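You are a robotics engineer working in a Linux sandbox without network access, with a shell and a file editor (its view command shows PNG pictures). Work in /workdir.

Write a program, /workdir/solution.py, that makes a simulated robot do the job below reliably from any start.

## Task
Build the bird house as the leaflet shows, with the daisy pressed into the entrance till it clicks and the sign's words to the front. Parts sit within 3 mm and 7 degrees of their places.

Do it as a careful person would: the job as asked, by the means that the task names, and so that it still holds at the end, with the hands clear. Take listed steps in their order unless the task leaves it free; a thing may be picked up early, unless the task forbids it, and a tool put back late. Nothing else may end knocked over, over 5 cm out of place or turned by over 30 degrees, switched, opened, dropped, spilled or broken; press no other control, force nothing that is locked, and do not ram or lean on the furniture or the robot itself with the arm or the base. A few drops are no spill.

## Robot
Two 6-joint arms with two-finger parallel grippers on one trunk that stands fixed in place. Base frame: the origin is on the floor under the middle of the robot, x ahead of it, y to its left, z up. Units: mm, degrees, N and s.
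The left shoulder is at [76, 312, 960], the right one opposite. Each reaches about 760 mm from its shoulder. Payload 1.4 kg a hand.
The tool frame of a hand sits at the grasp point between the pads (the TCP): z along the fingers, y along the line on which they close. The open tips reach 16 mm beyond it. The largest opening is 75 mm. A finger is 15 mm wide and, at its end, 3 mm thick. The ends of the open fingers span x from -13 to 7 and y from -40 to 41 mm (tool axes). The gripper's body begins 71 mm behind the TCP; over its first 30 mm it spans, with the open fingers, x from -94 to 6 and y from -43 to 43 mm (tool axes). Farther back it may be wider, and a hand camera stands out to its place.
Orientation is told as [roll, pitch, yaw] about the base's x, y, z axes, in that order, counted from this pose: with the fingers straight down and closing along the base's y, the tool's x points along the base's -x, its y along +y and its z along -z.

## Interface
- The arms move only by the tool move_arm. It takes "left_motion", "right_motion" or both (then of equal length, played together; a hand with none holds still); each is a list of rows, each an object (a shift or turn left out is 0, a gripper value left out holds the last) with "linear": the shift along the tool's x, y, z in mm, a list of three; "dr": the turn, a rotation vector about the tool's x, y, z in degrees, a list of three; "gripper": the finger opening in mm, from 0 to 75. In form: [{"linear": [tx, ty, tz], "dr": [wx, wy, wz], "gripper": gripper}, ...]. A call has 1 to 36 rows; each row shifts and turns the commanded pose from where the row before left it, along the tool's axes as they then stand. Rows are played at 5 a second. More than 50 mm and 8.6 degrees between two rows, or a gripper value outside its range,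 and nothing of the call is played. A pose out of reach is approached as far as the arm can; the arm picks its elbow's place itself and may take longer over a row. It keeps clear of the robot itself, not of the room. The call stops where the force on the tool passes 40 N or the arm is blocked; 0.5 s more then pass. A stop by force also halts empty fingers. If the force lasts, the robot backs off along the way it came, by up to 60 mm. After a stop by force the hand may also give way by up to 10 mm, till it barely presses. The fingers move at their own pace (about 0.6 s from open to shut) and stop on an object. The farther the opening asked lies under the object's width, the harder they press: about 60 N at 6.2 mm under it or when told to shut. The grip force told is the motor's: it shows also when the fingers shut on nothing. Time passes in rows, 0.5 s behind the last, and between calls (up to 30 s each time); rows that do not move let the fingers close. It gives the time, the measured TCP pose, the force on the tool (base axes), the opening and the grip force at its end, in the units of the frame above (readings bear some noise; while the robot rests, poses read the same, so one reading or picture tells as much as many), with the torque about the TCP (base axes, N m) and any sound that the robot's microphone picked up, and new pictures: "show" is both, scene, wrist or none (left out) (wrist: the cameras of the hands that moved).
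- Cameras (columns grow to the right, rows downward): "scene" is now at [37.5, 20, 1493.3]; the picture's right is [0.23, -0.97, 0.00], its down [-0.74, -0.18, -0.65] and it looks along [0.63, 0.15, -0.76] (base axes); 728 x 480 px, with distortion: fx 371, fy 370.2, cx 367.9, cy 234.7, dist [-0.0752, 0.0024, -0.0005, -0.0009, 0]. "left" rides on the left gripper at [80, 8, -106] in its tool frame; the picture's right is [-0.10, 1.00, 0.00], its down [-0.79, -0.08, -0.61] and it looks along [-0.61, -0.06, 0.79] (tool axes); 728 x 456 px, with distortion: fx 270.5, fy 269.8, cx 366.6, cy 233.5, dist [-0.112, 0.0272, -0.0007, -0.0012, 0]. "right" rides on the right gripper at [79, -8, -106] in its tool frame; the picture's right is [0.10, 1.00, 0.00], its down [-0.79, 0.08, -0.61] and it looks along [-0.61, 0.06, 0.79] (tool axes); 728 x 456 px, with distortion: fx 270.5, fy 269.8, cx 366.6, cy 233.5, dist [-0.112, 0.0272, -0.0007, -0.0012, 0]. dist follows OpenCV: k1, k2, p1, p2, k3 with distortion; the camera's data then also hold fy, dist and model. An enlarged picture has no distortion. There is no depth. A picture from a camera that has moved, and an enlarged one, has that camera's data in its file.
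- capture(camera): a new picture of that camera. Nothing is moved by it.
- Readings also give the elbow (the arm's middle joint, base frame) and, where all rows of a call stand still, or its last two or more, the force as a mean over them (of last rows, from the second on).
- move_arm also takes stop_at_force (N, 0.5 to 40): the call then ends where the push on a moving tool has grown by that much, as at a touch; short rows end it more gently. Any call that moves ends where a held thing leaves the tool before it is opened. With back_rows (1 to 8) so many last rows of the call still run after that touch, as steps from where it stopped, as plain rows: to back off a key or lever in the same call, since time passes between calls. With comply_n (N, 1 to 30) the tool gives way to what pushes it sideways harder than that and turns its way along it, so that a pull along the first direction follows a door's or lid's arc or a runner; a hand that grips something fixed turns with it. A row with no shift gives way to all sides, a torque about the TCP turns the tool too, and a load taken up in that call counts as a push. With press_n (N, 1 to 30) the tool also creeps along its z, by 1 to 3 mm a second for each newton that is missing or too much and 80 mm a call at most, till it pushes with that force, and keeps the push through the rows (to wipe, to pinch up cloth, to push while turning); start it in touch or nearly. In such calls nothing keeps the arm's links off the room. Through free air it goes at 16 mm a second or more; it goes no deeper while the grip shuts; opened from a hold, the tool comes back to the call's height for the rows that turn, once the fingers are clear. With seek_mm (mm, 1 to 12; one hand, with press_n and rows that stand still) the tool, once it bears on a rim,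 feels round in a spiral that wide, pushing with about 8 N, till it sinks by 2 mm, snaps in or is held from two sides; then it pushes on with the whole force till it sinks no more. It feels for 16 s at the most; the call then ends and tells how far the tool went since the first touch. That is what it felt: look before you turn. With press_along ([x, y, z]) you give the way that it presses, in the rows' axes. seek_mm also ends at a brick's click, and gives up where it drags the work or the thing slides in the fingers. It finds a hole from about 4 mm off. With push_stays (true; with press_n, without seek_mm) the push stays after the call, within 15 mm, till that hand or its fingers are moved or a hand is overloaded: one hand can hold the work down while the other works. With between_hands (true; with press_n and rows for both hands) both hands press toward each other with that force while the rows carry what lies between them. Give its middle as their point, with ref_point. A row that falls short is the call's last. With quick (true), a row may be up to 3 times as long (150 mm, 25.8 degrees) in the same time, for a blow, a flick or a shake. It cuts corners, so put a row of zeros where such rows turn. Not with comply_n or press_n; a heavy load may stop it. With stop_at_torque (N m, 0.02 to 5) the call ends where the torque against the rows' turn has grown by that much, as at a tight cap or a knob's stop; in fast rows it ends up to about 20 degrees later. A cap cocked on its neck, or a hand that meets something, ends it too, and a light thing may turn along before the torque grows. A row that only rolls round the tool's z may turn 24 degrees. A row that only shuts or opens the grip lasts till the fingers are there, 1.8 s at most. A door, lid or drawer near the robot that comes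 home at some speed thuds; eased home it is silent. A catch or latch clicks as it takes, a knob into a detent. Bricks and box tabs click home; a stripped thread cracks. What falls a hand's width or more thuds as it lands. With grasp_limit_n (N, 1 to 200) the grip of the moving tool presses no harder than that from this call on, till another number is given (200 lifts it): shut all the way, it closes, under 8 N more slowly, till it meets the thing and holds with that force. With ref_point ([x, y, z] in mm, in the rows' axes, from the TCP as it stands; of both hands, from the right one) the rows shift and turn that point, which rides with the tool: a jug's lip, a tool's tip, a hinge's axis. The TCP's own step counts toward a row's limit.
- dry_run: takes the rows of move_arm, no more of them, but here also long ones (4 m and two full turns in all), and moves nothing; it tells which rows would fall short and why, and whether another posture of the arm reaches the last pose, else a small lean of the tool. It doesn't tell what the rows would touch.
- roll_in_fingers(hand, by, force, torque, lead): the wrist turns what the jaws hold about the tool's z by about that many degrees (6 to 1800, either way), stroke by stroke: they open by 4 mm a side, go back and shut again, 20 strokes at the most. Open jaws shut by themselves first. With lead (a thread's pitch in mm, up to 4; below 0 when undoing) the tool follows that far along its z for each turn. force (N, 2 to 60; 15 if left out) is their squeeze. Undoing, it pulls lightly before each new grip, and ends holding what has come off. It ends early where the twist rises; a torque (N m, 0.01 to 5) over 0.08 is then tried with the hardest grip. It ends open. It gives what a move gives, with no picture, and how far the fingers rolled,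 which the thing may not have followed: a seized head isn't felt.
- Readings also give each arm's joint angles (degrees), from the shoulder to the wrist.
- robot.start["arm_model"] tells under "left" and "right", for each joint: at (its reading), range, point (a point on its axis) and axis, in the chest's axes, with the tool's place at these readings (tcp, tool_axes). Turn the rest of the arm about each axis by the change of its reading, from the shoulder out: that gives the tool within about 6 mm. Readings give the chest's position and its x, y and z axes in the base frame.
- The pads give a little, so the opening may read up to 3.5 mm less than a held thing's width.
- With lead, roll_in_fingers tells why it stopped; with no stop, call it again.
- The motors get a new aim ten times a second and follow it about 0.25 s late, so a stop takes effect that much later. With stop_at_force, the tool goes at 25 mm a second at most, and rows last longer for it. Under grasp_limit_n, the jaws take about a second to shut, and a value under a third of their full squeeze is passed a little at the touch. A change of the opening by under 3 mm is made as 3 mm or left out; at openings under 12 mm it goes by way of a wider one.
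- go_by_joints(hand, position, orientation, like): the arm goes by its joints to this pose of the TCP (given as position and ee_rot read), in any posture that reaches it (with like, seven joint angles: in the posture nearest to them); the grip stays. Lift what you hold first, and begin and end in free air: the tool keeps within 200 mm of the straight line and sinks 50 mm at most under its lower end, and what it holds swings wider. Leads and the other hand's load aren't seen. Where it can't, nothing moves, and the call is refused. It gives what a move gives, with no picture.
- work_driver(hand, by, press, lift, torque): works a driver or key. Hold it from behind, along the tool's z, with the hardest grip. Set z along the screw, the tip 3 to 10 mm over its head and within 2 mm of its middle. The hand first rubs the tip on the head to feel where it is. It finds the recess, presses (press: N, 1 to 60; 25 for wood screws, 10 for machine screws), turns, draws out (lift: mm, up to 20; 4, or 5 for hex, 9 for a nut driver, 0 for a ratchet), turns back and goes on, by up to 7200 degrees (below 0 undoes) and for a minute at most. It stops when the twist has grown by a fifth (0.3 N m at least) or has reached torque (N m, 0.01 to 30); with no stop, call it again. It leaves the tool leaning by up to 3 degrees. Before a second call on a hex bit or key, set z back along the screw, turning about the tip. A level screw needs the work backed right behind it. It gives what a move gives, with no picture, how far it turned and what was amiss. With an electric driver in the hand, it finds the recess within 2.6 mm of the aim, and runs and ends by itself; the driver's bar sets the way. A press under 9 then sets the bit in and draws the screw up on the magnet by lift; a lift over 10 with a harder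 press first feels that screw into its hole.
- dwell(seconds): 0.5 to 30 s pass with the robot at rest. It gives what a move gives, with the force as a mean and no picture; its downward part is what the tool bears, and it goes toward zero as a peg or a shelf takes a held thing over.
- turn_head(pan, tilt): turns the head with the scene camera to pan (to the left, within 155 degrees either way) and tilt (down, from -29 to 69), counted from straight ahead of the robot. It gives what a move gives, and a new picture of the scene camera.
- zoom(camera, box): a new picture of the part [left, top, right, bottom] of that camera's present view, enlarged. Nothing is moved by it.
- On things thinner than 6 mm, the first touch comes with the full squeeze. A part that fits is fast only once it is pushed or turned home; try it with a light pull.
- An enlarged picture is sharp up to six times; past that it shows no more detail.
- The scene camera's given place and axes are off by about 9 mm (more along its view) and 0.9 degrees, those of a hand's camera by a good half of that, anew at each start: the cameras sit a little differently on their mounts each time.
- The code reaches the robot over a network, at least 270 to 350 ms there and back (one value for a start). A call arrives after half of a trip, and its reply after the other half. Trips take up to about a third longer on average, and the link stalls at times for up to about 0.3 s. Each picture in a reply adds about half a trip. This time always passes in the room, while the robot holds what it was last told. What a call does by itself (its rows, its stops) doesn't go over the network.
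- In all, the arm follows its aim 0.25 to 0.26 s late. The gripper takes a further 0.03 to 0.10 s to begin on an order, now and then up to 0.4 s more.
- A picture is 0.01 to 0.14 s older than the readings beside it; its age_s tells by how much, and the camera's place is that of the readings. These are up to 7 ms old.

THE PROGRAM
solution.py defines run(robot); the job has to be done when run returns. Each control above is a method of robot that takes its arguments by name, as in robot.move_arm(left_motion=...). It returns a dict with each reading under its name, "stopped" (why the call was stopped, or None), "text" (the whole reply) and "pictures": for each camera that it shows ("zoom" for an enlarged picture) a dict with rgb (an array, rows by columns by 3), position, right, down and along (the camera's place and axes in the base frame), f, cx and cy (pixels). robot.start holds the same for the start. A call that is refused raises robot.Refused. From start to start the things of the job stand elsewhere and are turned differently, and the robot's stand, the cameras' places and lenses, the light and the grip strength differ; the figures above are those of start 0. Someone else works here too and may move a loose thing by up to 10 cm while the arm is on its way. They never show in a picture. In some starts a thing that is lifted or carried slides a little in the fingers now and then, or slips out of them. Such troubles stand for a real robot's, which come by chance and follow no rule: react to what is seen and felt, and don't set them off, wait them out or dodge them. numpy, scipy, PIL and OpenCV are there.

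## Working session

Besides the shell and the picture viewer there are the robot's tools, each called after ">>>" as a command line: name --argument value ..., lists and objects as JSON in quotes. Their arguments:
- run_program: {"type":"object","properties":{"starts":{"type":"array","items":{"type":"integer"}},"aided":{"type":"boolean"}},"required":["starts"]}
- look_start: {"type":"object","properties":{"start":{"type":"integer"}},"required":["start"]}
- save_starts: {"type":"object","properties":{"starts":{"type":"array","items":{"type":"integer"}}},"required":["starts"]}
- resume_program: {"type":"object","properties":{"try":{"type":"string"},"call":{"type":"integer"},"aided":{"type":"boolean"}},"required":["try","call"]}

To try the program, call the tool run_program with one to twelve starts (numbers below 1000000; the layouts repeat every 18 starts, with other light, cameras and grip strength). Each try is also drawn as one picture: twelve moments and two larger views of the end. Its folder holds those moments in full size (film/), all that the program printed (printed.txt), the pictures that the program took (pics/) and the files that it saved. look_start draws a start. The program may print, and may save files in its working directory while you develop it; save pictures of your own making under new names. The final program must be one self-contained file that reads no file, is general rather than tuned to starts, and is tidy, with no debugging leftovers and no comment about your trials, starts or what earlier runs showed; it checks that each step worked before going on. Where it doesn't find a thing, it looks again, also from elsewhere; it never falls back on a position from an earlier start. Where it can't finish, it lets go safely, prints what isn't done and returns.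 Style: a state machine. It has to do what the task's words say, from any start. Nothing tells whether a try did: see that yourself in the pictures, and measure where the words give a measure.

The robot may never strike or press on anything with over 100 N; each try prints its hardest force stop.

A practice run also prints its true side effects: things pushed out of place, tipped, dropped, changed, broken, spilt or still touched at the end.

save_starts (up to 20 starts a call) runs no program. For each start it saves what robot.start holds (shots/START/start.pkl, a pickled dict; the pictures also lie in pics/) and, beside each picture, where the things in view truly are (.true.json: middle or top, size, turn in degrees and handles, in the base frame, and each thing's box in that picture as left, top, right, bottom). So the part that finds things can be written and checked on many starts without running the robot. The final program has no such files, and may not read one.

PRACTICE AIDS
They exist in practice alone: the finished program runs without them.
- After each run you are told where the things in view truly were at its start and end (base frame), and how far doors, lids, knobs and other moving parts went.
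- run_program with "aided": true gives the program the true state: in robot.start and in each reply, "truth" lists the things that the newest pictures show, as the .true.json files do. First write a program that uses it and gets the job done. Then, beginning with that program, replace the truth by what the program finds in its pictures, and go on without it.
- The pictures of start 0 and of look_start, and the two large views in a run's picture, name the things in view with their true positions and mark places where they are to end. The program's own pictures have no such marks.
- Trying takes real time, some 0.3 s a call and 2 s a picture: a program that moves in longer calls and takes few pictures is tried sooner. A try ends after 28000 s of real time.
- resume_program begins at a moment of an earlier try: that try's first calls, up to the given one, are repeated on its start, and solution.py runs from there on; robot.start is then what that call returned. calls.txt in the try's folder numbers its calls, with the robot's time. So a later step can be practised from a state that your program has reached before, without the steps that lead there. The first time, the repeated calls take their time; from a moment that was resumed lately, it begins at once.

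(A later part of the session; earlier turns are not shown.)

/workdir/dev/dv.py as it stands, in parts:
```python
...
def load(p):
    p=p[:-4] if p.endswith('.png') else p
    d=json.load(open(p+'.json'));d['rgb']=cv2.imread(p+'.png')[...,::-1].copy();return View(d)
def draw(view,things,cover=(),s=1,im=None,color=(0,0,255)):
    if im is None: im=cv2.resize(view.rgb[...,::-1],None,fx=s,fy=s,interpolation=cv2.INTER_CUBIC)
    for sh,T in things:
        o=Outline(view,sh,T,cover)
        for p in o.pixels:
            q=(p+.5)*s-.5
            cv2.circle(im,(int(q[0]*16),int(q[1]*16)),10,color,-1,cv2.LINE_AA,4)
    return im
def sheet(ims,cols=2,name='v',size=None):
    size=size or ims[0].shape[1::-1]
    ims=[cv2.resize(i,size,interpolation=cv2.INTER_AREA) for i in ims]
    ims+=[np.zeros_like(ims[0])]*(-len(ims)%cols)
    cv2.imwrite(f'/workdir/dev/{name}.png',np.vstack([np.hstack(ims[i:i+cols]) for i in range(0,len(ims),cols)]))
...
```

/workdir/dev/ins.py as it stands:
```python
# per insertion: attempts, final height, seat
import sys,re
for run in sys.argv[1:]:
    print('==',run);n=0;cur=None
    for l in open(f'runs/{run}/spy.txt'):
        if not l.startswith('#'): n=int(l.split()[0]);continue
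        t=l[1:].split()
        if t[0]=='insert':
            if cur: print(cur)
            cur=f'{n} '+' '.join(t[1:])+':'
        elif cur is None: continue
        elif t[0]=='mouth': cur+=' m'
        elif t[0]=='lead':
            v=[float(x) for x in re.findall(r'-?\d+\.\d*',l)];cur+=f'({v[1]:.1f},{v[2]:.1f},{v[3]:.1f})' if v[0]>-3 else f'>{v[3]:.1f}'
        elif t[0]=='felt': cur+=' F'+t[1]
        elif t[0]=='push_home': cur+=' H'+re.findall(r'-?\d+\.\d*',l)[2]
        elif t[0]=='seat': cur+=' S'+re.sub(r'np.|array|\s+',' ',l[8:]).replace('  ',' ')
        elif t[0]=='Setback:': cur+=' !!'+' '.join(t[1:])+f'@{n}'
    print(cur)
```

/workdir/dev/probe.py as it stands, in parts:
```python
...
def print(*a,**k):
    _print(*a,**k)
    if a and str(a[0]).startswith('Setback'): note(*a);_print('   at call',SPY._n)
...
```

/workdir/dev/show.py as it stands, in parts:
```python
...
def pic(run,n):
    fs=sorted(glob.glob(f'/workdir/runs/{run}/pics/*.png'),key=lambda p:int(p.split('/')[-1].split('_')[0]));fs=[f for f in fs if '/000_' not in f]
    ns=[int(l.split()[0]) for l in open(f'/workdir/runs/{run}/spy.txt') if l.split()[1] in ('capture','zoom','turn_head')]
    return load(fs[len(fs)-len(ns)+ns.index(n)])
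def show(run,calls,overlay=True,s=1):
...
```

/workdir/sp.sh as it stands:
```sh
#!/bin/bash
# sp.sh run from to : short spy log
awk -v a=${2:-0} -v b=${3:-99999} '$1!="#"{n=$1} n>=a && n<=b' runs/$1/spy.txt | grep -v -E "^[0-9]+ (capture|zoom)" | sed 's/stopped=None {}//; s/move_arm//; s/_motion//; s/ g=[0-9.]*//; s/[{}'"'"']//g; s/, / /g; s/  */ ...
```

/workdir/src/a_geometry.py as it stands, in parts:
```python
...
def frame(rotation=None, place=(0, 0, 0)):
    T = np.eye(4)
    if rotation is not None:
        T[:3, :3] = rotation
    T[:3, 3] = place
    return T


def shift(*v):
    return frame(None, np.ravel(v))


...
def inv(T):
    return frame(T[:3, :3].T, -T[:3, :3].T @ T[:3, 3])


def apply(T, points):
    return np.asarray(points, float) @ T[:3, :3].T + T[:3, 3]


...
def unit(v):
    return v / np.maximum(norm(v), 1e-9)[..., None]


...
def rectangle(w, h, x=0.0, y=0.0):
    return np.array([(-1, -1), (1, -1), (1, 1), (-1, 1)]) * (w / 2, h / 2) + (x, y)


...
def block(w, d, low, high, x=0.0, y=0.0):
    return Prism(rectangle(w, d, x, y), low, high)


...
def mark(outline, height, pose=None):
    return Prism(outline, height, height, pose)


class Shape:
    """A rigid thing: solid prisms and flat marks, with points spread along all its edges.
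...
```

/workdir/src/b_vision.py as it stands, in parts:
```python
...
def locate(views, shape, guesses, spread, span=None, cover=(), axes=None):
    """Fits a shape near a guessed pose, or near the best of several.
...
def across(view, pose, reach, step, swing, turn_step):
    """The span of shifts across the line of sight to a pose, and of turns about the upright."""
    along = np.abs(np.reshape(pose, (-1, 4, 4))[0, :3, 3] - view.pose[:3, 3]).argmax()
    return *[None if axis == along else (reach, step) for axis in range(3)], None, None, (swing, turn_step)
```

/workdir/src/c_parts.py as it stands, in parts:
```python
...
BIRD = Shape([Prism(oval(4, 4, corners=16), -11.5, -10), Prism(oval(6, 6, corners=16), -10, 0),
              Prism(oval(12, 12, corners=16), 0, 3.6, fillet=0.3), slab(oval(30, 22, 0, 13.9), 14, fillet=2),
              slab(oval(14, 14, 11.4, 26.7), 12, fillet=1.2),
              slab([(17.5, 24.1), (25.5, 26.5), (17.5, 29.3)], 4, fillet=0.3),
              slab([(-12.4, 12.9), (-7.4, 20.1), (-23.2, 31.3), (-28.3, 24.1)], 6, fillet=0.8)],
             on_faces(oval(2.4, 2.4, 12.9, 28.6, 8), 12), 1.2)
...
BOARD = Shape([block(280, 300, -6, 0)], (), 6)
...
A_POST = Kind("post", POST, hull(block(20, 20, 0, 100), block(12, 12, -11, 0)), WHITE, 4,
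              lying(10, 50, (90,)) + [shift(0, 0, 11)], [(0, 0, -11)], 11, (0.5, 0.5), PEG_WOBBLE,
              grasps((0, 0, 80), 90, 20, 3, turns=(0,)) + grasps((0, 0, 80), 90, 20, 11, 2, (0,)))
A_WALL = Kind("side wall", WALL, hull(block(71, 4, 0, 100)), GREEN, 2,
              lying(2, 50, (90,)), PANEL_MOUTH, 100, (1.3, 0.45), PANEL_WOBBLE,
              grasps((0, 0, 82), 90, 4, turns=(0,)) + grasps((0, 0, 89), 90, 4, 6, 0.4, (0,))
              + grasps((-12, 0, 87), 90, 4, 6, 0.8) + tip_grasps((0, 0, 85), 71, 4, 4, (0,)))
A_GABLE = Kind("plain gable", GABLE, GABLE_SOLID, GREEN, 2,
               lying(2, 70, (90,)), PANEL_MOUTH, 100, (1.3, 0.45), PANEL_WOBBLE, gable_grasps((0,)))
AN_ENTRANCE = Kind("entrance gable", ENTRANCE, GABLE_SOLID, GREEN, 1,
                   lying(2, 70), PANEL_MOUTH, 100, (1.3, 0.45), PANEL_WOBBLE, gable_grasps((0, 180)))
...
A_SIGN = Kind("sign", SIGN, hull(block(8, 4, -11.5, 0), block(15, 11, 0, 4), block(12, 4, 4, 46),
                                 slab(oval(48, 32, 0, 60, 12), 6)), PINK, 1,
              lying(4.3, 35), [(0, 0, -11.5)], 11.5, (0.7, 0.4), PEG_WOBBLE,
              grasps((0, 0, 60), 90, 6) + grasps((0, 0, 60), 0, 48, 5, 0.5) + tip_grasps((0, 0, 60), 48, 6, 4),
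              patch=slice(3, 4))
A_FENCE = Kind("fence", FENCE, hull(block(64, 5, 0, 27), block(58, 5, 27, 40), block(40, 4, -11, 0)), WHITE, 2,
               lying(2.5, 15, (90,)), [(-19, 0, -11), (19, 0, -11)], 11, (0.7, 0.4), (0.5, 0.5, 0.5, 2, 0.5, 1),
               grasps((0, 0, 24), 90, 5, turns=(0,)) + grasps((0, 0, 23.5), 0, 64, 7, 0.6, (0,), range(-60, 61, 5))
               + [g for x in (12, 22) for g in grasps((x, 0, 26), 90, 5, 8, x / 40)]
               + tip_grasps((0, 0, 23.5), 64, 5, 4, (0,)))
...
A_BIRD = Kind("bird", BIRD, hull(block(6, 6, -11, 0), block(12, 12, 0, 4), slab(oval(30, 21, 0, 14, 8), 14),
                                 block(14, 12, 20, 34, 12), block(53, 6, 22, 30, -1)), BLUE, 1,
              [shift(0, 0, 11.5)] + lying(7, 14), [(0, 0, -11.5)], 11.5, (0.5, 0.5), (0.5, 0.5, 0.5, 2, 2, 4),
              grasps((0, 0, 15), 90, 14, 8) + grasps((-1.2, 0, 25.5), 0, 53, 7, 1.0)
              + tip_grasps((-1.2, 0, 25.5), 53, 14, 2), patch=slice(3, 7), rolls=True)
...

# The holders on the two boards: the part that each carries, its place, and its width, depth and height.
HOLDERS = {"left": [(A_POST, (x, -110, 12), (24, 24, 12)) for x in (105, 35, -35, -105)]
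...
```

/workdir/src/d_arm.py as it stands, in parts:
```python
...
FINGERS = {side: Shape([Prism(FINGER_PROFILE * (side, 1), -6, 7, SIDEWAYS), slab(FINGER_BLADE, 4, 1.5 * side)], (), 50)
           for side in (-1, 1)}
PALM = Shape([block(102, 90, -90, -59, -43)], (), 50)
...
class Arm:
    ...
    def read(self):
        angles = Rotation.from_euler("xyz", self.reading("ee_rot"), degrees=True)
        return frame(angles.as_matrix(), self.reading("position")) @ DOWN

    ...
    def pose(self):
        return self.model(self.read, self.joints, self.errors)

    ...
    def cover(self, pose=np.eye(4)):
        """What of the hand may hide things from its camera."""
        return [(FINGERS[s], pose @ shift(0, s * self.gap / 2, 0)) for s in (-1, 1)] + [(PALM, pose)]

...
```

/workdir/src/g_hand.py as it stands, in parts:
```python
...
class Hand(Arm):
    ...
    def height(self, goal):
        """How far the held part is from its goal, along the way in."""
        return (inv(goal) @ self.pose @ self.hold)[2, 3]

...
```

```bash
cd /workdir && python dev/ins.py 024_start0 024_start1 024_start2 024_start3 | cut -c1-900; ./sp.sh 024_start2 745 835 170
```

```text
== 024_start0
60 post 3: m m(-1.2,-0.4,-1.1)>-1.1 m(0.2,0.3,-4.3)>-6.1 H0.7 S ( True_, ([-0.2, 0.1, -0.7, -0.1, 0.4, -1.4]))  m
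121 post 0: m m(0.9,-0.1,-3.3)>-6.4 H-0.5 S ( True_, ([-0.2, 0. , -0.3, 0.1, 0. , -0.1]))  m
157 post 1: m m(0.4,1.1,-0.0) m m(-0.3,-0.2,-3.1)>-5.5 H0.3 S ( True_, ([-0.2, -0.1, -0.2, -0. , 0.1, 0. ]))  m
200 post 2: m m(-0.1,-0.2,-2.9)>-5.8 H-0.2 S ( True_, ([-0. , 0.2, -0.1, 0.1, 0. , -1.3]))  m
237 side wall 4: m m(0.1,-0.5,-2.3)>-5.6 H0.9 S ( True_, ([ 0. , 0. , 0.3, -0.1, -0.8, -0. ]))  m
282 side wall 5: m m(6.0,-4.4,1.1) m m(4.5,-0.6,-0.2) m m(2.9,-2.4,0.1) m(2.7,-1.4,1.8) m(-0.0,1.2,-1.2)>-4.0 H0.8 S ( True_, ([-0.2, 0.1, -0. , -0.4, -0.7, -0.5]))  m
354 plain gable 6: m(-0.7,0.5,-1.3)>-5.2 H2.7 S ( True_, ([-0.2, -0.4, 0.1, -0.5, -0.2, -0.1]))  m
394 entrance gable 7: m m(-0.0,0.5,-2.7)>-6.7 H1.1 S ( True_, ([-0.8, 0.3, 0.4, 0.3, -0. , -0.4]))  m
445 daisy 8: m m(0.4,-0.2,-2.3)>-6.4 S ( True_, ([-0.1, 0.2, -0.3, -0.9, -0.2, -0.2]))  m
490 sign 9: m m m(1.3,1.0,-3.6)>-7.0 H-1. S ( True_, ([ 0.3, 0.1, 0.2, -1.1, 0.4, 0.7]))  m
528 fence 10: m m(0.7,-0.5,-1.3)>-5.0 H0.8 S ( True_, ([ 0.6, -0.3, 0.2, -1.4, -0.1, 0. ]))  m
568 fence 11: m m(-0.7,-0.2,-0.3) m(-0.1,0.7,-1.1)>-6.5 H0.8 S ( True_, ([ 0. , -0.4, 0.2, -0.2, 0.1, -0.4]))  m
608 roof 12: m m(-0.8,-0.3,-2.9)>-5.0 H0.6 S ( True_, ([-0.5, -1.1, 0.6, -0.3, -0.1, -0.7]))  !!the bird is not where it was.@638 !!the bird cannot be brought to its place.@647 !!the bird cannot be brought to its place.@650 !!the bird cannot be brought to its place.@653 !!the bird cannot be brought to its place.@656 !!the bird cannot be brought to its place.@659 !!the bird cannot be brought to its place.@662 !!the bird cannot be brought to its place.@665 !!the bird cannot be brought to its place.@668 !!the bird cannot be brought to its place.@671 !!the bird cannot be brought to its place.@674 !!the bird cannot be brought to its place.@677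 !!the bird cannot be brought to its place.@680
== 024_start1
86 post 3: m m(-0.5,0.6,-2.4)>-6.7 H0.2 S ( True_, ([-0. , -0.1, -0.4, 0.1, -0.3, -1.4]))  m
147 post 0: m m(-1.2,-1.3,-6.8)>-8.4 H2. S ( True_, ([-0.1, 0.1, -0. , -0. , -0.7, -0.1]))  m
181 post 1: m m(0.3,0.2,-3.2)>-4.4 H0.6 S ( True_, ([-0. , -0. , -0.3, 0.1, 0. , 0.3]))  m
219 post 2: m m(0.7,0.6,-2.1)>-3.8 H0.1 S ( True_, ([ 0.5, 0.1, -0. , -0. , -0.2, -0.4]))  m
253 side wall 4: m m(0.3,0.1,-2.4)>-5.9 H0.8 S ( True_, ([-0. , 0.2, 0.2, -0.2, -0.7, 0.2]))  m
302 side wall 5: m m(-1.2,-0.1,-3.8)>-5.8 H0.1 S ( True_, ([ 0. , 0.1, 0.3, -0.4, -0.8, -0.6]))  m
349 plain gable 6: m m(-0.0,-0.1,-3.1)>-6.3 H0.8 S ( True_, ([ 0.3, -0.2, -0. , -0.5, -0. , -0.4]))  m
395 entrance gable 7: m m m m(-0.7,0.2,-2.8)>-4.8 H0.6 S ( True_, ([-0.3, 0.2, 0.2, -0.2, -0.8, 0.2]))  m
456 daisy 8: m m(-0.3,1.8,-0.2) m(-0.3,0.8,-0.8)>-1.2 m(0.2,-0.5,-2.5)>-4.1 S ( True_, ([ 1.3, 0.6, 0.7, -0.6, 0.2, 0.8]))  m
513 sign 9: m m m(0.1,0.3,-1.0)>-6.3 H0.8 S ( True_, ([ 0.3, 0.5, -0.1, -1.2, 0.3, 0.1]))  m
550 fence None: m m m(0.1,0.1,-3.5)>-6.8 H0.2 S ( True_, ([ 0.4, -0.1, 0.2, -0.2, -0.1, 0.2]))  m
593 fence 10: m m(0.9,0.1,-0.5) m(-0.3,0.1,-2.6)>-5.1 H0.8 S ( True_, ([-0.3, 0.2, -0.1, -0.1, -0. , 0.5]))  m
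636 fence 11: m m(0.3,-1.9,-0.1) m m m(-0.0,-1.3,0.3) m(-0.5,-0.3,-3.0)>-5.9 H0.5 S ( True_, ([ 0.4, 0. , 0.2, 0.2, -0.2, 0.3]))  m
689 roof 12: m(-0.6,0.1,-1.5)>-3.5 H4.5 S ( True_, ([ 1.4, 0.1, -0.8, 0.3, 0.2, -0.1]))  !!the bird cannot be brought to its place.@710 !!the bird cannot be brought to its place.@713 !!the bird cannot be brought to its place.@716 !!the bird cannot be brought to its place.@719 !!the bird cannot be brought to its place.@722 !!the bird cannot be brought to its place.@725 !!the bird cannot be brought to its place.@728 !!the bird cannot be brought to its place.@731 !!the bird cannot be brought to its place.@734 !!the bird cannot be brought to its place.@737 !!the bird cannot be brought to its place.@740 !!the bird cannot be brought to its place.@743 !!the bird cannot be brought to its place.@746
== 024_start2
71 post 2: m m(1.1,-1.1,-1.8)>-3.5 H-0.7 S ( True_, ([ 0.1, -0.1, -0.6, -0.1, 0.3, -0.3]))  m
149 post 0: m m m m(-0.5,-0.6,0.5) m m(-0.3,0.9,-2.2)>-4.2 H-1.3 S ( True_, ([-0.2, 0.1, -0.1, 0.1, -0.3, -0.5]))  m
201 post 1: m m(-0.6,0.2,-0.6) m(1.3,1.1,-1.3)>-4.0 H0.8 S ( True_, ([-0.1, -0. , -0.3, 0.1, 0.2, -0.9]))  m
238 post 3: m m(0.7,0.6,-2.3)>-4.5 H-0.6 S ( True_, ([ 0.2, 0.3, -0.7, 0. , 0.1, -0.3]))  m
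274 side wall 4: m m(-1.1,-0.5,-4.0)>-6.6 H2.1 S ( True_, ([-0.2, -0.1, 0. , 0.1, -0.7, 0.7]))  m
320 side wall 5: m m m(5.4,-0.5,0.6) m m(-1.6,0.1,-3.4)>-4.8 H0.5 S ( True_, ([ 0.2, -0. , 0.2, 0. , 0.3, -0.7]))  m
376 plain gable 6: m m m(-0.5,0.4,-4.8)>-5.9 H2. S ( True_, ([ 0.4, 0.4, -0.2, 0.4, 0.1, -0.5]))  m
427 entrance gable 7: m m(-1.0,0.2,-3.3)>-6.5 H2. S ( True_, ([-0.7, 0.3, 0.3, 0.1, -0.1, -0.3]))  m
479 daisy 8: m m(-1.1,0.4,-1.7)>-2.0 m m(2.7,0.5,0.0) m(-0.3,0.9,-0.1) m m m(-0.7,0.4,0.3) m(-0.1,-1.1,-3.7)>-6.6 S ( True_, ([ 1. , 0.2, -0.6, 0.3, -1. , 2.3]))  m
557 sign 9: m m m(-2.4,-0.6,0.4) m m m(-0.1,0.4,-3.0)>-5.4 H0.1 S ( True_, ([ 0.6, 0.2, 0.2, -0.9, 0.3, 0.4]))  m
614 fence 10: m m(0.6,-0.7,-3.8)>-5.0 H0.3 S ( True_, ([ 0.2, 0.4, -0.1, -0.6, -0.1, -0.1]))  !!the fence has slid in the fingers.@647 m
656 fence 11: m m m m m(-1.4,1.7,-3.4)>-3.7 H-1.6 S ( True_, ([ 0. , 0.3, -0.1, -0.7, -0.1, 0.2]))  m
707 roof 12: m m m(-0.1,1.0,-2.0)>-2.2 m m(-0.5,1.3,-4.2)>-6.6 H3.3 S ( True_, ([ 1.1, -2. , 0.7, 0.1, -0. , 0.5]))  !!the bird has slid in the fingers.@760 m
767 bird None: m m m(0.3,-0.3,-2.1)>-2.3 m(-0.9,0.7,-0.4) m(-0.2,1.4,0.1) m(0.1,0.7,-0.0) m(0.0,1.2,0.2) m m(0.7,0.7,-0.0) m(2.6,-0.0,-0.1) m(0.1,1.8,-0.1) m(0.5,0.0,-0.1) m(-0.7,2.0,0.2) m(-0.1,-0.5,-0.1) m(0.3,-0.0,0.2) m(0.3,0.5,-0.1) m(1.1,1.3,-0.1) m(-0.7,0.9,0.3) m(1.0,1.6,-0.1) m m !!the bird does not go in.@868 m
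877 bird None: m m(-0.2,0.2,-0.9)>-1.0 m(0.7,-1.6,0.1) m(1.4,0.1,-0.2) m(1.1,1.2,0.3) m(-0.4,1.0,0.1) m(1.4,1.1,-0.3) m m(0.2,0.9,-3.0)>-6.1 H0.9 S ( True_, ([-0.1, 0.4, -0.6, -1.6, 0.2, -1.5]))  !!the bird is not where it was.@942 !!the bird is not where it was.@954 !!the bird is not where it was.@966 !!the bird is not where it was.@978 !!the bird is not where it was.@990 !!the bird is not where it was.@1002 !!the bird is not where it was.@1014 !!the bird is not where it was.@1026 !!the bird is not where it was.@1038 !!the bird is not where it was.@1050
== 024_start3
66 post 3: m m(0.1,0.6,-1.9)>-4.3 H-0. S ( True_, ([-0.2, 0.1, -0.7, 0.3, 0.2, 0.8]))  m
149 post 0: m m(0.6,-0.9,-2.1)>-6.0 H2.6 S ( True_, ([ 0.1, 0.1, -0.5, 0.2, -0.3, 0.1]))  m
184 post 1: m m(0.3,0.4,-2.3)>-2.9 m(0.6,-0.0,-1.2)>-3.3 H3.4 S ( True_, ([ 0. , -0. , -0.3, 0.1, 0.3, -0.2]))  m
226 post 2: m m(-0.9,0.4,-1.4)>-2.5 m(0.1,0.2,-0.1) m(1.4,0.3,-1.3)>-4.1 H2.7 S ( True_, ([ 0.1, 0.4, -0.6, 0.1, 0.6, 0. ]))  m
272 side wall 4: m(-0.5,-0.7,-2.7)>-5.2 H3.7 S ( True_, ([-0.1, 0.1, 0.1, 0. , -0.9, -0.1]))  m
316 side wall 5: m(0.3,-0.6,-1.7)>-4.8 H3.5 S ( True_, ([-0.2, 0.1, -0. , -0.5, -0.2, 0. ]))  m
360 plain gable 6: m(0.3,-0.6,-2.8)>-4.9 H1.8 S ( True_, ([-0.1, -0.2, 0. , -0.3, 0. , -0.5]))  m
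400 entrance gable 7: m m(-1.0,0.5,-3.3)>-5.9 H1.2 S ( True_, ([-0.2, -0.2, 0. , -0. , -0.6, 0.2]))  m
456 daisy 8: m m(0.4,-0.8,-3.0)>-5.7 S ( True_, ([ 1.4, 0.3, 0.9, -0.3, -0.3, 0.4]))  !!the sign has slid in the fingers.@501 m
509 sign None: m m(-1.4,-0.9,-1.5)>-4.9 H3.2 S False  S False  !!the sign is not to be seen in its place.@530
# choose roof None
# pick bird None
746 right: 29 t=1386.1 p=[653.0 -297.0 828.3] r=[1.3 -41.8 -23.0] f=[0.0 0.0 1.5] gap=28.3 
749 right: 6 t=1389.4 p=[667.7 -295.4 797.2] r=[-1.5 -41.6 -21.8] f=[-4.9 -0.9 0.8] gap=28.3 
750 right: 4 t=1391.2 p=[678.0 -300.1 785.8] r=[-1.7 -41.7 -21.6] f=[-10.4 -0.2 0.6] gap=28.3 
751 right: 1 t=1392.3 p=[679.4 -299.4 787.3] r=[-1.7 -41.7 -21.2] f=[-2.3 -0.9 0.4] gap=28.3 
752 right: 1 t=1393.3 p=[675.9 -299.8 782.5] r=[-1.9 -41.2 -21.0] f=[1.9 0.4 -0.2] gap=28.3 
753 right: 1 t=1394.5 p=[677.3 -300.1 785.6] r=[-1.9 -41.3 -21.4] f=[-2.4 -0.4 0.0] gap=28.3 
754 right: 1 t=1395.5 p=[678.5 -299.6 788.4] r=[-1.7 -41.5 -21.4] f=[-3.8 0.3 -0.2] gap=28.3 
755 right: 1 t=1396.8 p=[677.3 -300.6 786.2] r=[-1.3 -41.3 -21.6] f=[9.7 0.7 -1.9] gap=28.3 
756 right: 1 t=1398.0 p=[677.0 -300.7 785.9] r=[-1.4 -41.4 -21.8] f=[2.5 0.2 -0.5] gap=13.1 
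757 right: 6 t=1400.1 p=[677.8 -300.9 819.2] r=[-1.4 -41.5 -21.8] f=[0.0 0.2 -0.9] gap=13.1 
# steady bird None
# carry bird None
758 right: 6 t=1402.2 p=[615.0 -299.0 849.6] r=[1.1 -39.8 -47.0] f=[2.1 0.4 -0.4] gap=13.0 
# Setback: the bird has slid in the fingers.
# recover bird None
# survey bird None
761 right: 29 t=1411.5 p=[187.8 -519.2 1019.4] r=[1.1 -1.0 -54.9] f=[1.5 -0.4 0.7] gap=13.0 
762 turn_head pan: 0 tilt: 52 t=1412.9 p=[187.8 -519.3 1019.3] r=[1.0 -1.0 -54.9] f=[1.3 0.5 0.5] gap=13.0 
# choose bird None
# steady bird None
# carry bird None
765 right: 28 t=1427.4 p=[619.4 -305.4 851.5] r=[1.4 -38.8 -48.2] f=[8.1 1.9 -0.8] gap=13.0 
# mouth [[9.3 -2.7 53.9]] rot [ 0.3 -0.1 -0.7] lag [0. 0. 0.]
# insert bird None
768 right: 6 t=1432.3 p=[615.5 -293.6 818.9] r=[0.9 -38.8 -47.2] f=[-0.4 0.9 0.2] gap=13.0 
769 right: 4 t=1434.0 p=[615.0 -294.1 809.8] r=[1.1 -38.9 -47.4] f=[0.2 0.3 0.3] gap=13.0 
# mouth [[1.4 0.2 12.1]] rot [ 0.1 -0.6 -0.7] lag [-0.1 -1.2 3. ]
772 right: 1 t=1437.7 p=[613.5 -294.2 807.2] r=[1.0 -38.2 -46.9] f=[0.7 0.4 0.0] gap=13.0 
773 right: 4 t=1439.4 p=[614.2 -294.2 800.5] r=[1.1 -38.3 -47.0] f=[-0.5 -0.6 0.6] gap=13.0 
# mouth [[2.3 0.4 1.9]] rot [ 0.7 1.3 -0.1] lag [-0.1 -0.6 2.1]
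776 right: 4 t=1444.1 p=[609.5 -292.6 802.8] r=[-0.7 -39.2 -45.7] f=[8.1 2.1 -1.5] gap=13.0 
777 right: 4 t=1445.8 p=[612.0 -291.8 801.3] r=[0.0 -39.6 -46.1] f=[-0.2 -1.8 0.2] gap=13.0 
# mouth [[0.6 -1.3 3.2]] rot [ 0.1 -0.3 0.1] lag [-0.8 -0.7 1.7]
780 right: 4 t=1450.3 p=[612.7 -290.9 796.0] r=[-0.1 -39.4 -46.1] f=[1.7 0.8 0.8] gap=13.0 
# lead -2.6 -> [ 0.3 -0.3 -2.1 0.1 -0.1 0.1]
781 right: 2 t=1451.6 p=[613.6 -290.7 795.9] r=[0.2 -39.6 -46.3] f=[1.2 -0.3 2.3] gap=13.0 
# lead -5.5 -> [ 0.8 0.6 -2.3 0.3 -0.2 0.1]
782 right: 5 t=1453.5 p=[610.2 -290.1 801.9] r=[-1.3 -38.7 -45.3] f=[-3.3 -0.6 -0.9] gap=13.0 
783 right: 4 t=1455.1 p=[614.2 -289.4 801.5] r=[-0.3 -39.3 -46.0] f=[-3.2 -0.7 0.6] gap=13.0 
# mouth [[-0.2 1.7 4.3]] rot [ 0. -0.2 0.4] lag [-0.6 -2.5 1.4]
786 right: 4 t=1459.6 p=[613.0 -289.7 795.5] r=[-0.3 -39.1 -46.2] f=[-0.7 -0.6 3.0] gap=13.0 
# lead -2.6 -> [-0.9 0.7 -0.4 0. -0. 0.2]
787 right: 5 t=1461.4 p=[609.1 -291.4 801.1] r=[-1.2 -38.6 -45.8] f=[1.6 0.3 -0.6] gap=13.0 
788 right: 4 t=1463.1 p=[611.4 -291.5 799.4] r=[-0.4 -39.1 -46.3] f=[0.5 0.0 0.5] gap=13.0 
# mouth [[-1.3 -0.3 2.3]] rot [-0.1 -0.9 0.3] lag [-1.1 -0.8 1.9]
791 right: 4 t=1467.6 p=[613.6 -291.5 795.6] r=[-0.1 -38.5 -46.8] f=[-0.6 0.8 2.2] gap=13.0 
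# lead -2.6 -> [-0.2 1.4 0.1 0.2 -0.3 0. ]
792 right: 5 t=1469.4 p=[610.8 -291.1 801.1] r=[-1.2 -37.8 -46.1] f=[7.8 1.5 -1.1] gap=13.0 
793 right: 4 t=1471.1 p=[613.1 -291.7 798.5] r=[-0.4 -38.3 -46.7] f=[-0.7 0.9 0.8] gap=13.0 
# mouth [[-0.5 0.5 1.4]] rot [-0.2 0. -0.2] lag [-1.8 -1.6 1.8]
796 right: 4 t=1475.5 p=[613.6 -292.0 795.6] r=[-0.2 -38.4 -46.9] f=[-1.0 1.1 2.9] gap=13.0 
# lead -2.6 -> [ 0.1 0.7 -0. -0. -0.1 -0.2]
797 right: 5 t=1477.4 p=[610.8 -292.8 800.8] r=[-0.9 -37.6 -46.0] f=[2.2 0.3 -0.1] gap=13.0 
798 right: 4 t=1479.1 p=[611.8 -293.1 797.5] r=[-0.4 -37.9 -46.4] f=[0.0 0.2 -0.3] gap=13.0 
# mouth [[-0.5 -0.7 0.1]] rot [-0.1 1. -0. ] lag [-3. -0.3 0.7]
801 right: 4 t=1483.5 p=[613.6 -291.5 795.8] r=[-0.1 -38.8 -46.4] f=[-0.7 0.0 0.6] gap=13.0 
# lead -2.6 -> [0. 1.2 0.2 0.2 0.1 0.1]
802 right: 5 t=1485.4 p=[612.3 -293.3 802.3] r=[-0.8 -38.5 -46.2] f=[1.5 0.6 -0.1] gap=13.0 
803 right: 4 t=1487.1 p=[611.7 -292.9 796.8] r=[-0.3 -38.7 -46.4] f=[-1.5 -0.3 0.2] gap=13.0 
# mouth [[-0.6 -1.9 0.1]] rot [ 0.1 -0.2 -0.2] lag [-4.6 0.4 -0.9]
806 right: 4 t=1491.9 p=[614.9 -291.5 810.3] r=[-0.1 -38.8 -46.5] f=[-2.1 -0.4 -0.1] gap=13.0 
807 right: 4 t=1493.6 p=[615.1 -291.4 802.8] r=[0.0 -38.8 -46.5] f=[-2.0 -0.5 0.7] gap=13.0 
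# mouth [[1.1 1.5 5.9]] rot [ 0.2 -0.4 -0. ] lag [-2. -1.1 1.5]
810 right: 4 t=1498.3 p=[614.7 -292.2 795.8] r=[-0.2 -38.7 -46.5] f=[-0.3 -1.1 0.9] gap=13.0 
# lead -2.6 -> [ 0.7 0.7 -0. 0.1 -0.3 -0.1]
811 right: 5 t=1500.1 p=[612.5 -292.3 800.7] r=[-1.0 -38.3 -45.9] f=[1.4 1.0 0.0] gap=13.0 
812 right: 4 t=1501.8 p=[613.5 -290.6 798.0] r=[-0.5 -38.6 -46.1] f=[-6.0 -1.6 1.2] gap=13.0 
# mouth [[0.8 0.2 1.0]] rot [-0.1 0.5 -0.1] lag [-3.4 -2. 1. ]
815 right: 4 t=1506.0 p=[614.0 -291.7 795.7] r=[-0.2 -38.8 -46.4] f=[1.4 0.0 0.9] gap=13.0 
# lead -2.6 -> [ 2.6 -0. -0.1 0.1 0.4 -0.3]
816 right: 5 t=1507.9 p=[613.1 -291.5 803.8] r=[-0.9 -38.4 -45.8] f=[7.6 0.3 -1.5] gap=13.0 
817 right: 4 t=1509.5 p=[612.9 -291.9 798.2] r=[-0.5 -38.7 -46.1] f=[1.8 1.3 -0.8] gap=13.0 
# mouth [[-0.2 -0.6 0.9]] rot [-0.1 -0.3 0.1] lag [-2.8 -0.8 -0.9]
820 right: 4 t=1514.3 p=[614.9 -290.6 795.6] r=[-0.2 -38.8 -46.2] f=[-2.6 -0.2 1.3] gap=13.0 
# lead -2.6 -> [ 0.1 1.8 -0.1 0.1 -0.4 0.2]
821 right: 5 t=1516.2 p=[613.1 -291.5 803.3] r=[-0.8 -38.5 -45.9] f=[2.1 -0.1 -0.8] gap=13.0 
822 right: 4 t=1517.9 p=[613.7 -291.3 800.2] r=[-0.2 -38.8 -46.2] f=[-0.8 -0.9 0.4] gap=13.0 
# mouth [[0.6 0.6 3.6]] rot [ 0.1 -0.6 0.1] lag [-2.4 -1.2 0.1]
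825 right: 4 t=1522.7 p=[613.9 -291.5 795.5] r=[-0.6 -38.0 -46.1] f=[-4.7 -0.9 2.2] gap=13.0 
# lead -2.6 -> [ 0.5 0. -0.1 -0.2 0.2 -0.1]
826 right: 5 t=1524.5 p=[612.2 -291.3 802.1] r=[-1.4 -37.5 -45.6] f=[0.4 1.3 -2.1] gap=13.0 
827 right: 4 t=1526.2 p=[613.5 -291.6 798.8] r=[-0.7 -37.9 -46.0] f=[0.9 -0.5 0.6] gap=13.0 
# mouth [[-1.6 0.8 1.6]] rot [-0.3 1.4 0. ] lag [-2.2 -1.5 -0.4]
830 right: 4 t=1530.7 p=[613.9 -291.6 795.7] r=[0.2 -39.2 -46.4] f=[-0.6 0.4 1.4] gap=13.0 
# lead -2.6 -> [-0.7 2. 0.2 0.4 0.1 0.2]
831 right: 5 t=1532.6 p=[612.4 -291.9 803.2] r=[-0.4 -38.9 -46.0] f=[4.2 0.6 -1.3] gap=13.0 
832 right: 4 t=1534.2 p=[614.4 -292.2 800.8] r=[0.3 -39.3 -46.5] f=[-0.1 -1.1 1.0] gap=13.0 
# mouth [[0.9 1.1 3.4]] rot [ 0.5 -0.1 0.2] lag [-1. -2.7 0.9]
835 right: 4 t=1538.8 p=[613.0 -292.9 795.6] r=[-0.2 -39.4 -46.5] f=[-0.9 -0.7 1.3] gap=13.0 
# lead -2.6 -> [-0.1 -0.5 -0.1 0.1 -0.2 -0.2]
```

```bash
cd /workdir && python - <<'E'
p='src/c_parts.py';s=open(p).read()
a=s.index("# The holders on the two boards")
s=s[:a]+'''# The holders on the two boards: the part that each carries, its place, its hole's width and depth, and its height.
HOLDERS = {"left": [(A_POST, (x, -110, 12), (13, 13, 12)) for x in (105, 35, -35, -105)]
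           + [(A_WALL, (x, -20, 0), (73, 5, 20)) for x in (65, -65)]
           + [(A_GABLE, (-65, 90, 0), (73, 5, 20)), (AN_ENTRANCE, (65, 90, 0), (73, 5, 20))],
           "right": [(A_SIGN, (95, -30, 12), (9, 5, 12)), (A_BIRD, (100, 85, 12), (7, 7, 12))]
           + [(A_FENCE, (x, -110, 12), (41, 5, 12)) for x in (-85, 15)]}


def holder(place, size):
    (x, y, _), (w, d, h) = place, size
    return Shape([block(w + 12, d + 12, 0, h, x, y)],
                 [mark(rectangle(w, d, x, y), h), mark(rectangle(w + 12.2, d + 12.2, x, y), 0.1)], 1.5)


def board(holders):
    shapes = [holder(place, size) for _, place, size in holders]
    return Shape(BOARD.solids + [shape.solids[0] for shape in shapes], sum((shape.marks for shape in shapes), []), 5)


BOARDS = {side: board(holders) for side, holders in HOLDERS.items()}
'''
open(p,'w').write(s)
E
cat > dev/t19.py <<'E'
exec(open('/workdir/dev/show.py').read().split("if __"+"name")[0])
run='024_start2'
L=pickle.load(open(f'runs/{run}/log.pkl','rb'));PL={p[0]:p for p in pickle.load(open(f'runs/{run}/states.pkl','rb'))[1]}
H=holder((100,85,12),(7,7,12));ims=[]
for c in (775,779,785,790,795,800,809,814,824,829,885,891,896,901):
    b=[e for e in L if e[0]==c and e[1]=='bird'][0];r=[e for e in L if e[0]==c and e[1]=='right'][0]
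    vs=[]
    for n,p in b[2]:
        v=pic(run,n);v.pose=p;vs.append(v)
    hand=b[6];cover=[(FINGERS[s],hand@shift(0,s*6.5,0)) for s in(-1,1)]+[(PALM,hand)]
    bird=locate(vs,BIRD,b[4],(5,.7,5,4,4,4),((1.5,.5),(1,.5),(1.5,.5),None,None,None),cover,hand)
    cover.append((BIRD,bird.pose))
    base=locate(vs,BOARDS['right'],r[4],(5,5,3,.7,.7,2),across(vs[0],r[4],12,1,4,1),cover)
    m=apply(base.pose,(100,85,12));s=unit(m-vs[0].pose[:3,3]);x=unit(np.cross(s,Z));ax=frame(np.array([x,np.cross(s,x),s]).T,m)
    loc=locate(vs[1:],H,base.pose,(2,2,.3,.1,.1,.3),((3,.3),(3,.3),None,None,None,None),cover,ax)
    free=locate(vs[1:],H,loc.pose,(2,2,5,.1,.1,.3),None,cover,ax)
    z=PL[c-2][3][2,3]-795.7
    f=lambda B,T:apply(inv(B)@T,[(0,0,-11.5)])[0]-(100,85,12+z)
    print(c,'old',f(r[4],b[4]),'new',f(base.pose,bird.pose),'local',f(loc.pose,bird.pose),'free',f(free.pose,bird.pose),f'{bird.support:.2f} {base.support:.2f} {loc.support:.2f} {free.support:.2f}',(inv(hand)@bird.pose)[:3,3],s)
    if len(ims)<4: ims.append(draw(vs[1],[(BOARDS['right'],base.pose)],cover[:4],im=draw(vs[1],[(H,loc.pose),(BIRD,bird.pose)],cover[:3],s=1),color=(255,0,0)))
    if c==785: ims.append(draw(vs[0],[(BOARDS['right'],base.pose)],cover));ims.append(draw(vs[0],[(BOARDS['right'],r[4])],cover))
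sheet(ims,2)
E
OMP_NUM_THREADS=1 python dev/t19.py
```

```text
775 old [ 1.26  1.91 -3.35] new [-1.95 -1.5  -0.45] local [-1.97 -1.52 -0.47] free [-3.72 -3.69  1.03] 0.85 0.67 0.60 0.58 [10.92  0.03  9.91] [ 0.62 -0.62 -0.48]
779 old [ 1.41 -0.49 -2.92] new [-1.52 -3.83 -0.6 ] local [-1.5  -3.88 -0.63] free [-3.86 -6.61  1.17] 0.83 0.68 0.57 0.64 [10.94  0.01  9.88] [ 0.64 -0.62 -0.46]
785 old [-1.35  1.09 -2.03] new [-4.21 -1.89  0.02] local [-4.24 -1.91 -0.  ] free [-7.59 -5.64  2.48] 0.83 0.70 0.63 0.75 [10.97 -0.    9.8 ] [ 0.61 -0.63 -0.47]
790 old [-0.67 -1.12 -1.94] new [-4.23 -4.91  0.  ] local [-4.24 -4.89 -0.01] free [-7.16 -8.22  2.04] 0.86 0.67 0.62 0.74 [10.92  0.03  9.82] [ 0.63 -0.63 -0.45]
795 old [-0.67  0.01 -1.93] new [-4.1  -3.5  -0.06] local [-4.06 -3.55 -0.11] free [-6.99 -6.68  1.93] 0.87 0.70 0.62 0.76 [10.96  0.01  9.82] [ 0.61 -0.64 -0.46]
800 old [ 0.18 -0.88 -2.19] new [-3.27 -4.44 -0.14] local [-2.93 -5.02 -0.5 ] free [-6.2  -7.72  1.84] 0.87 0.63 0.61 0.78 [10.92  0.01  9.91] [ 0.62 -0.63 -0.46]
809 old [-0.33  1.83 -1.69] new [-3.83 -1.78  0.28] local [-3.8  -1.81  0.25] free [-6.33 -4.5   2.15] 0.83 0.75 0.63 0.79 [10.98  0.04  9.83] [ 0.61 -0.63 -0.48]
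814 old [ 0.43  0.71 -1.84] new [-2.51 -2.32  0.04] local [-2.48 -2.37  0.01] free [-5.73 -5.97  2.32] 0.86 0.66 0.64 0.77 [10.88  0.02  9.98] [ 0.62 -0.63 -0.46]
824 old [ 0.    0.87 -1.45] new [-3.77 -3.08  0.64] local [-3.75 -3.08  0.6 ] free [-6.11 -5.66  2.28] 0.84 0.69 0.60 0.75 [10.89  0.    9.89] [ 0.62 -0.63 -0.47]
829 old [-1.73 -0.53 -1.97] new [-4.35 -3.31 -0.03] local [-4.36 -3.3  -0.05] free [-7.44 -6.63  2.12] 0.87 0.68 0.62 0.79 [10.91  0.02  9.9 ] [ 0.61 -0.63 -0.47]
885 old [ 0.22  2.01 -1.65] new [-1.94 -0.41 -0.41] local [-1.91 -0.47 -0.45] free [-3.48 -2.5   0.65] 0.78 0.66 0.58 0.59 [11.31 -0.01  9.71] [ 0.65 -0.65 -0.4 ]
891 old [ 2.18 -0.05 -1.67] new [ 0.86 -1.61 -0.48] local [ 0.82 -1.59 -0.51] free [-0.45 -3.26  0.36] 0.86 0.67 0.66 0.62 [10.93  0.02  9.88] [ 0.66 -0.64 -0.4 ]
896 old [-0.82 -0.51 -1.04] new [-2.89 -2.82  0.08] local [-2.93 -2.78  0.03] free [-5.94 -6.    1.75] 0.79 0.77 0.65 0.74 [11.18 -0.02  9.84] [ 0.65 -0.66 -0.39]
901 old [-0.59 -0.23 -1.26] new [-2.27 -2.06 -0.76] local [-2.34 -2.05 -0.81] free [-4.04 -4.13  0.28] 0.76 0.65 0.62 0.60 [11.48 -0.04 10.1 ] [ 0.65 -0.66 -0.39]
```

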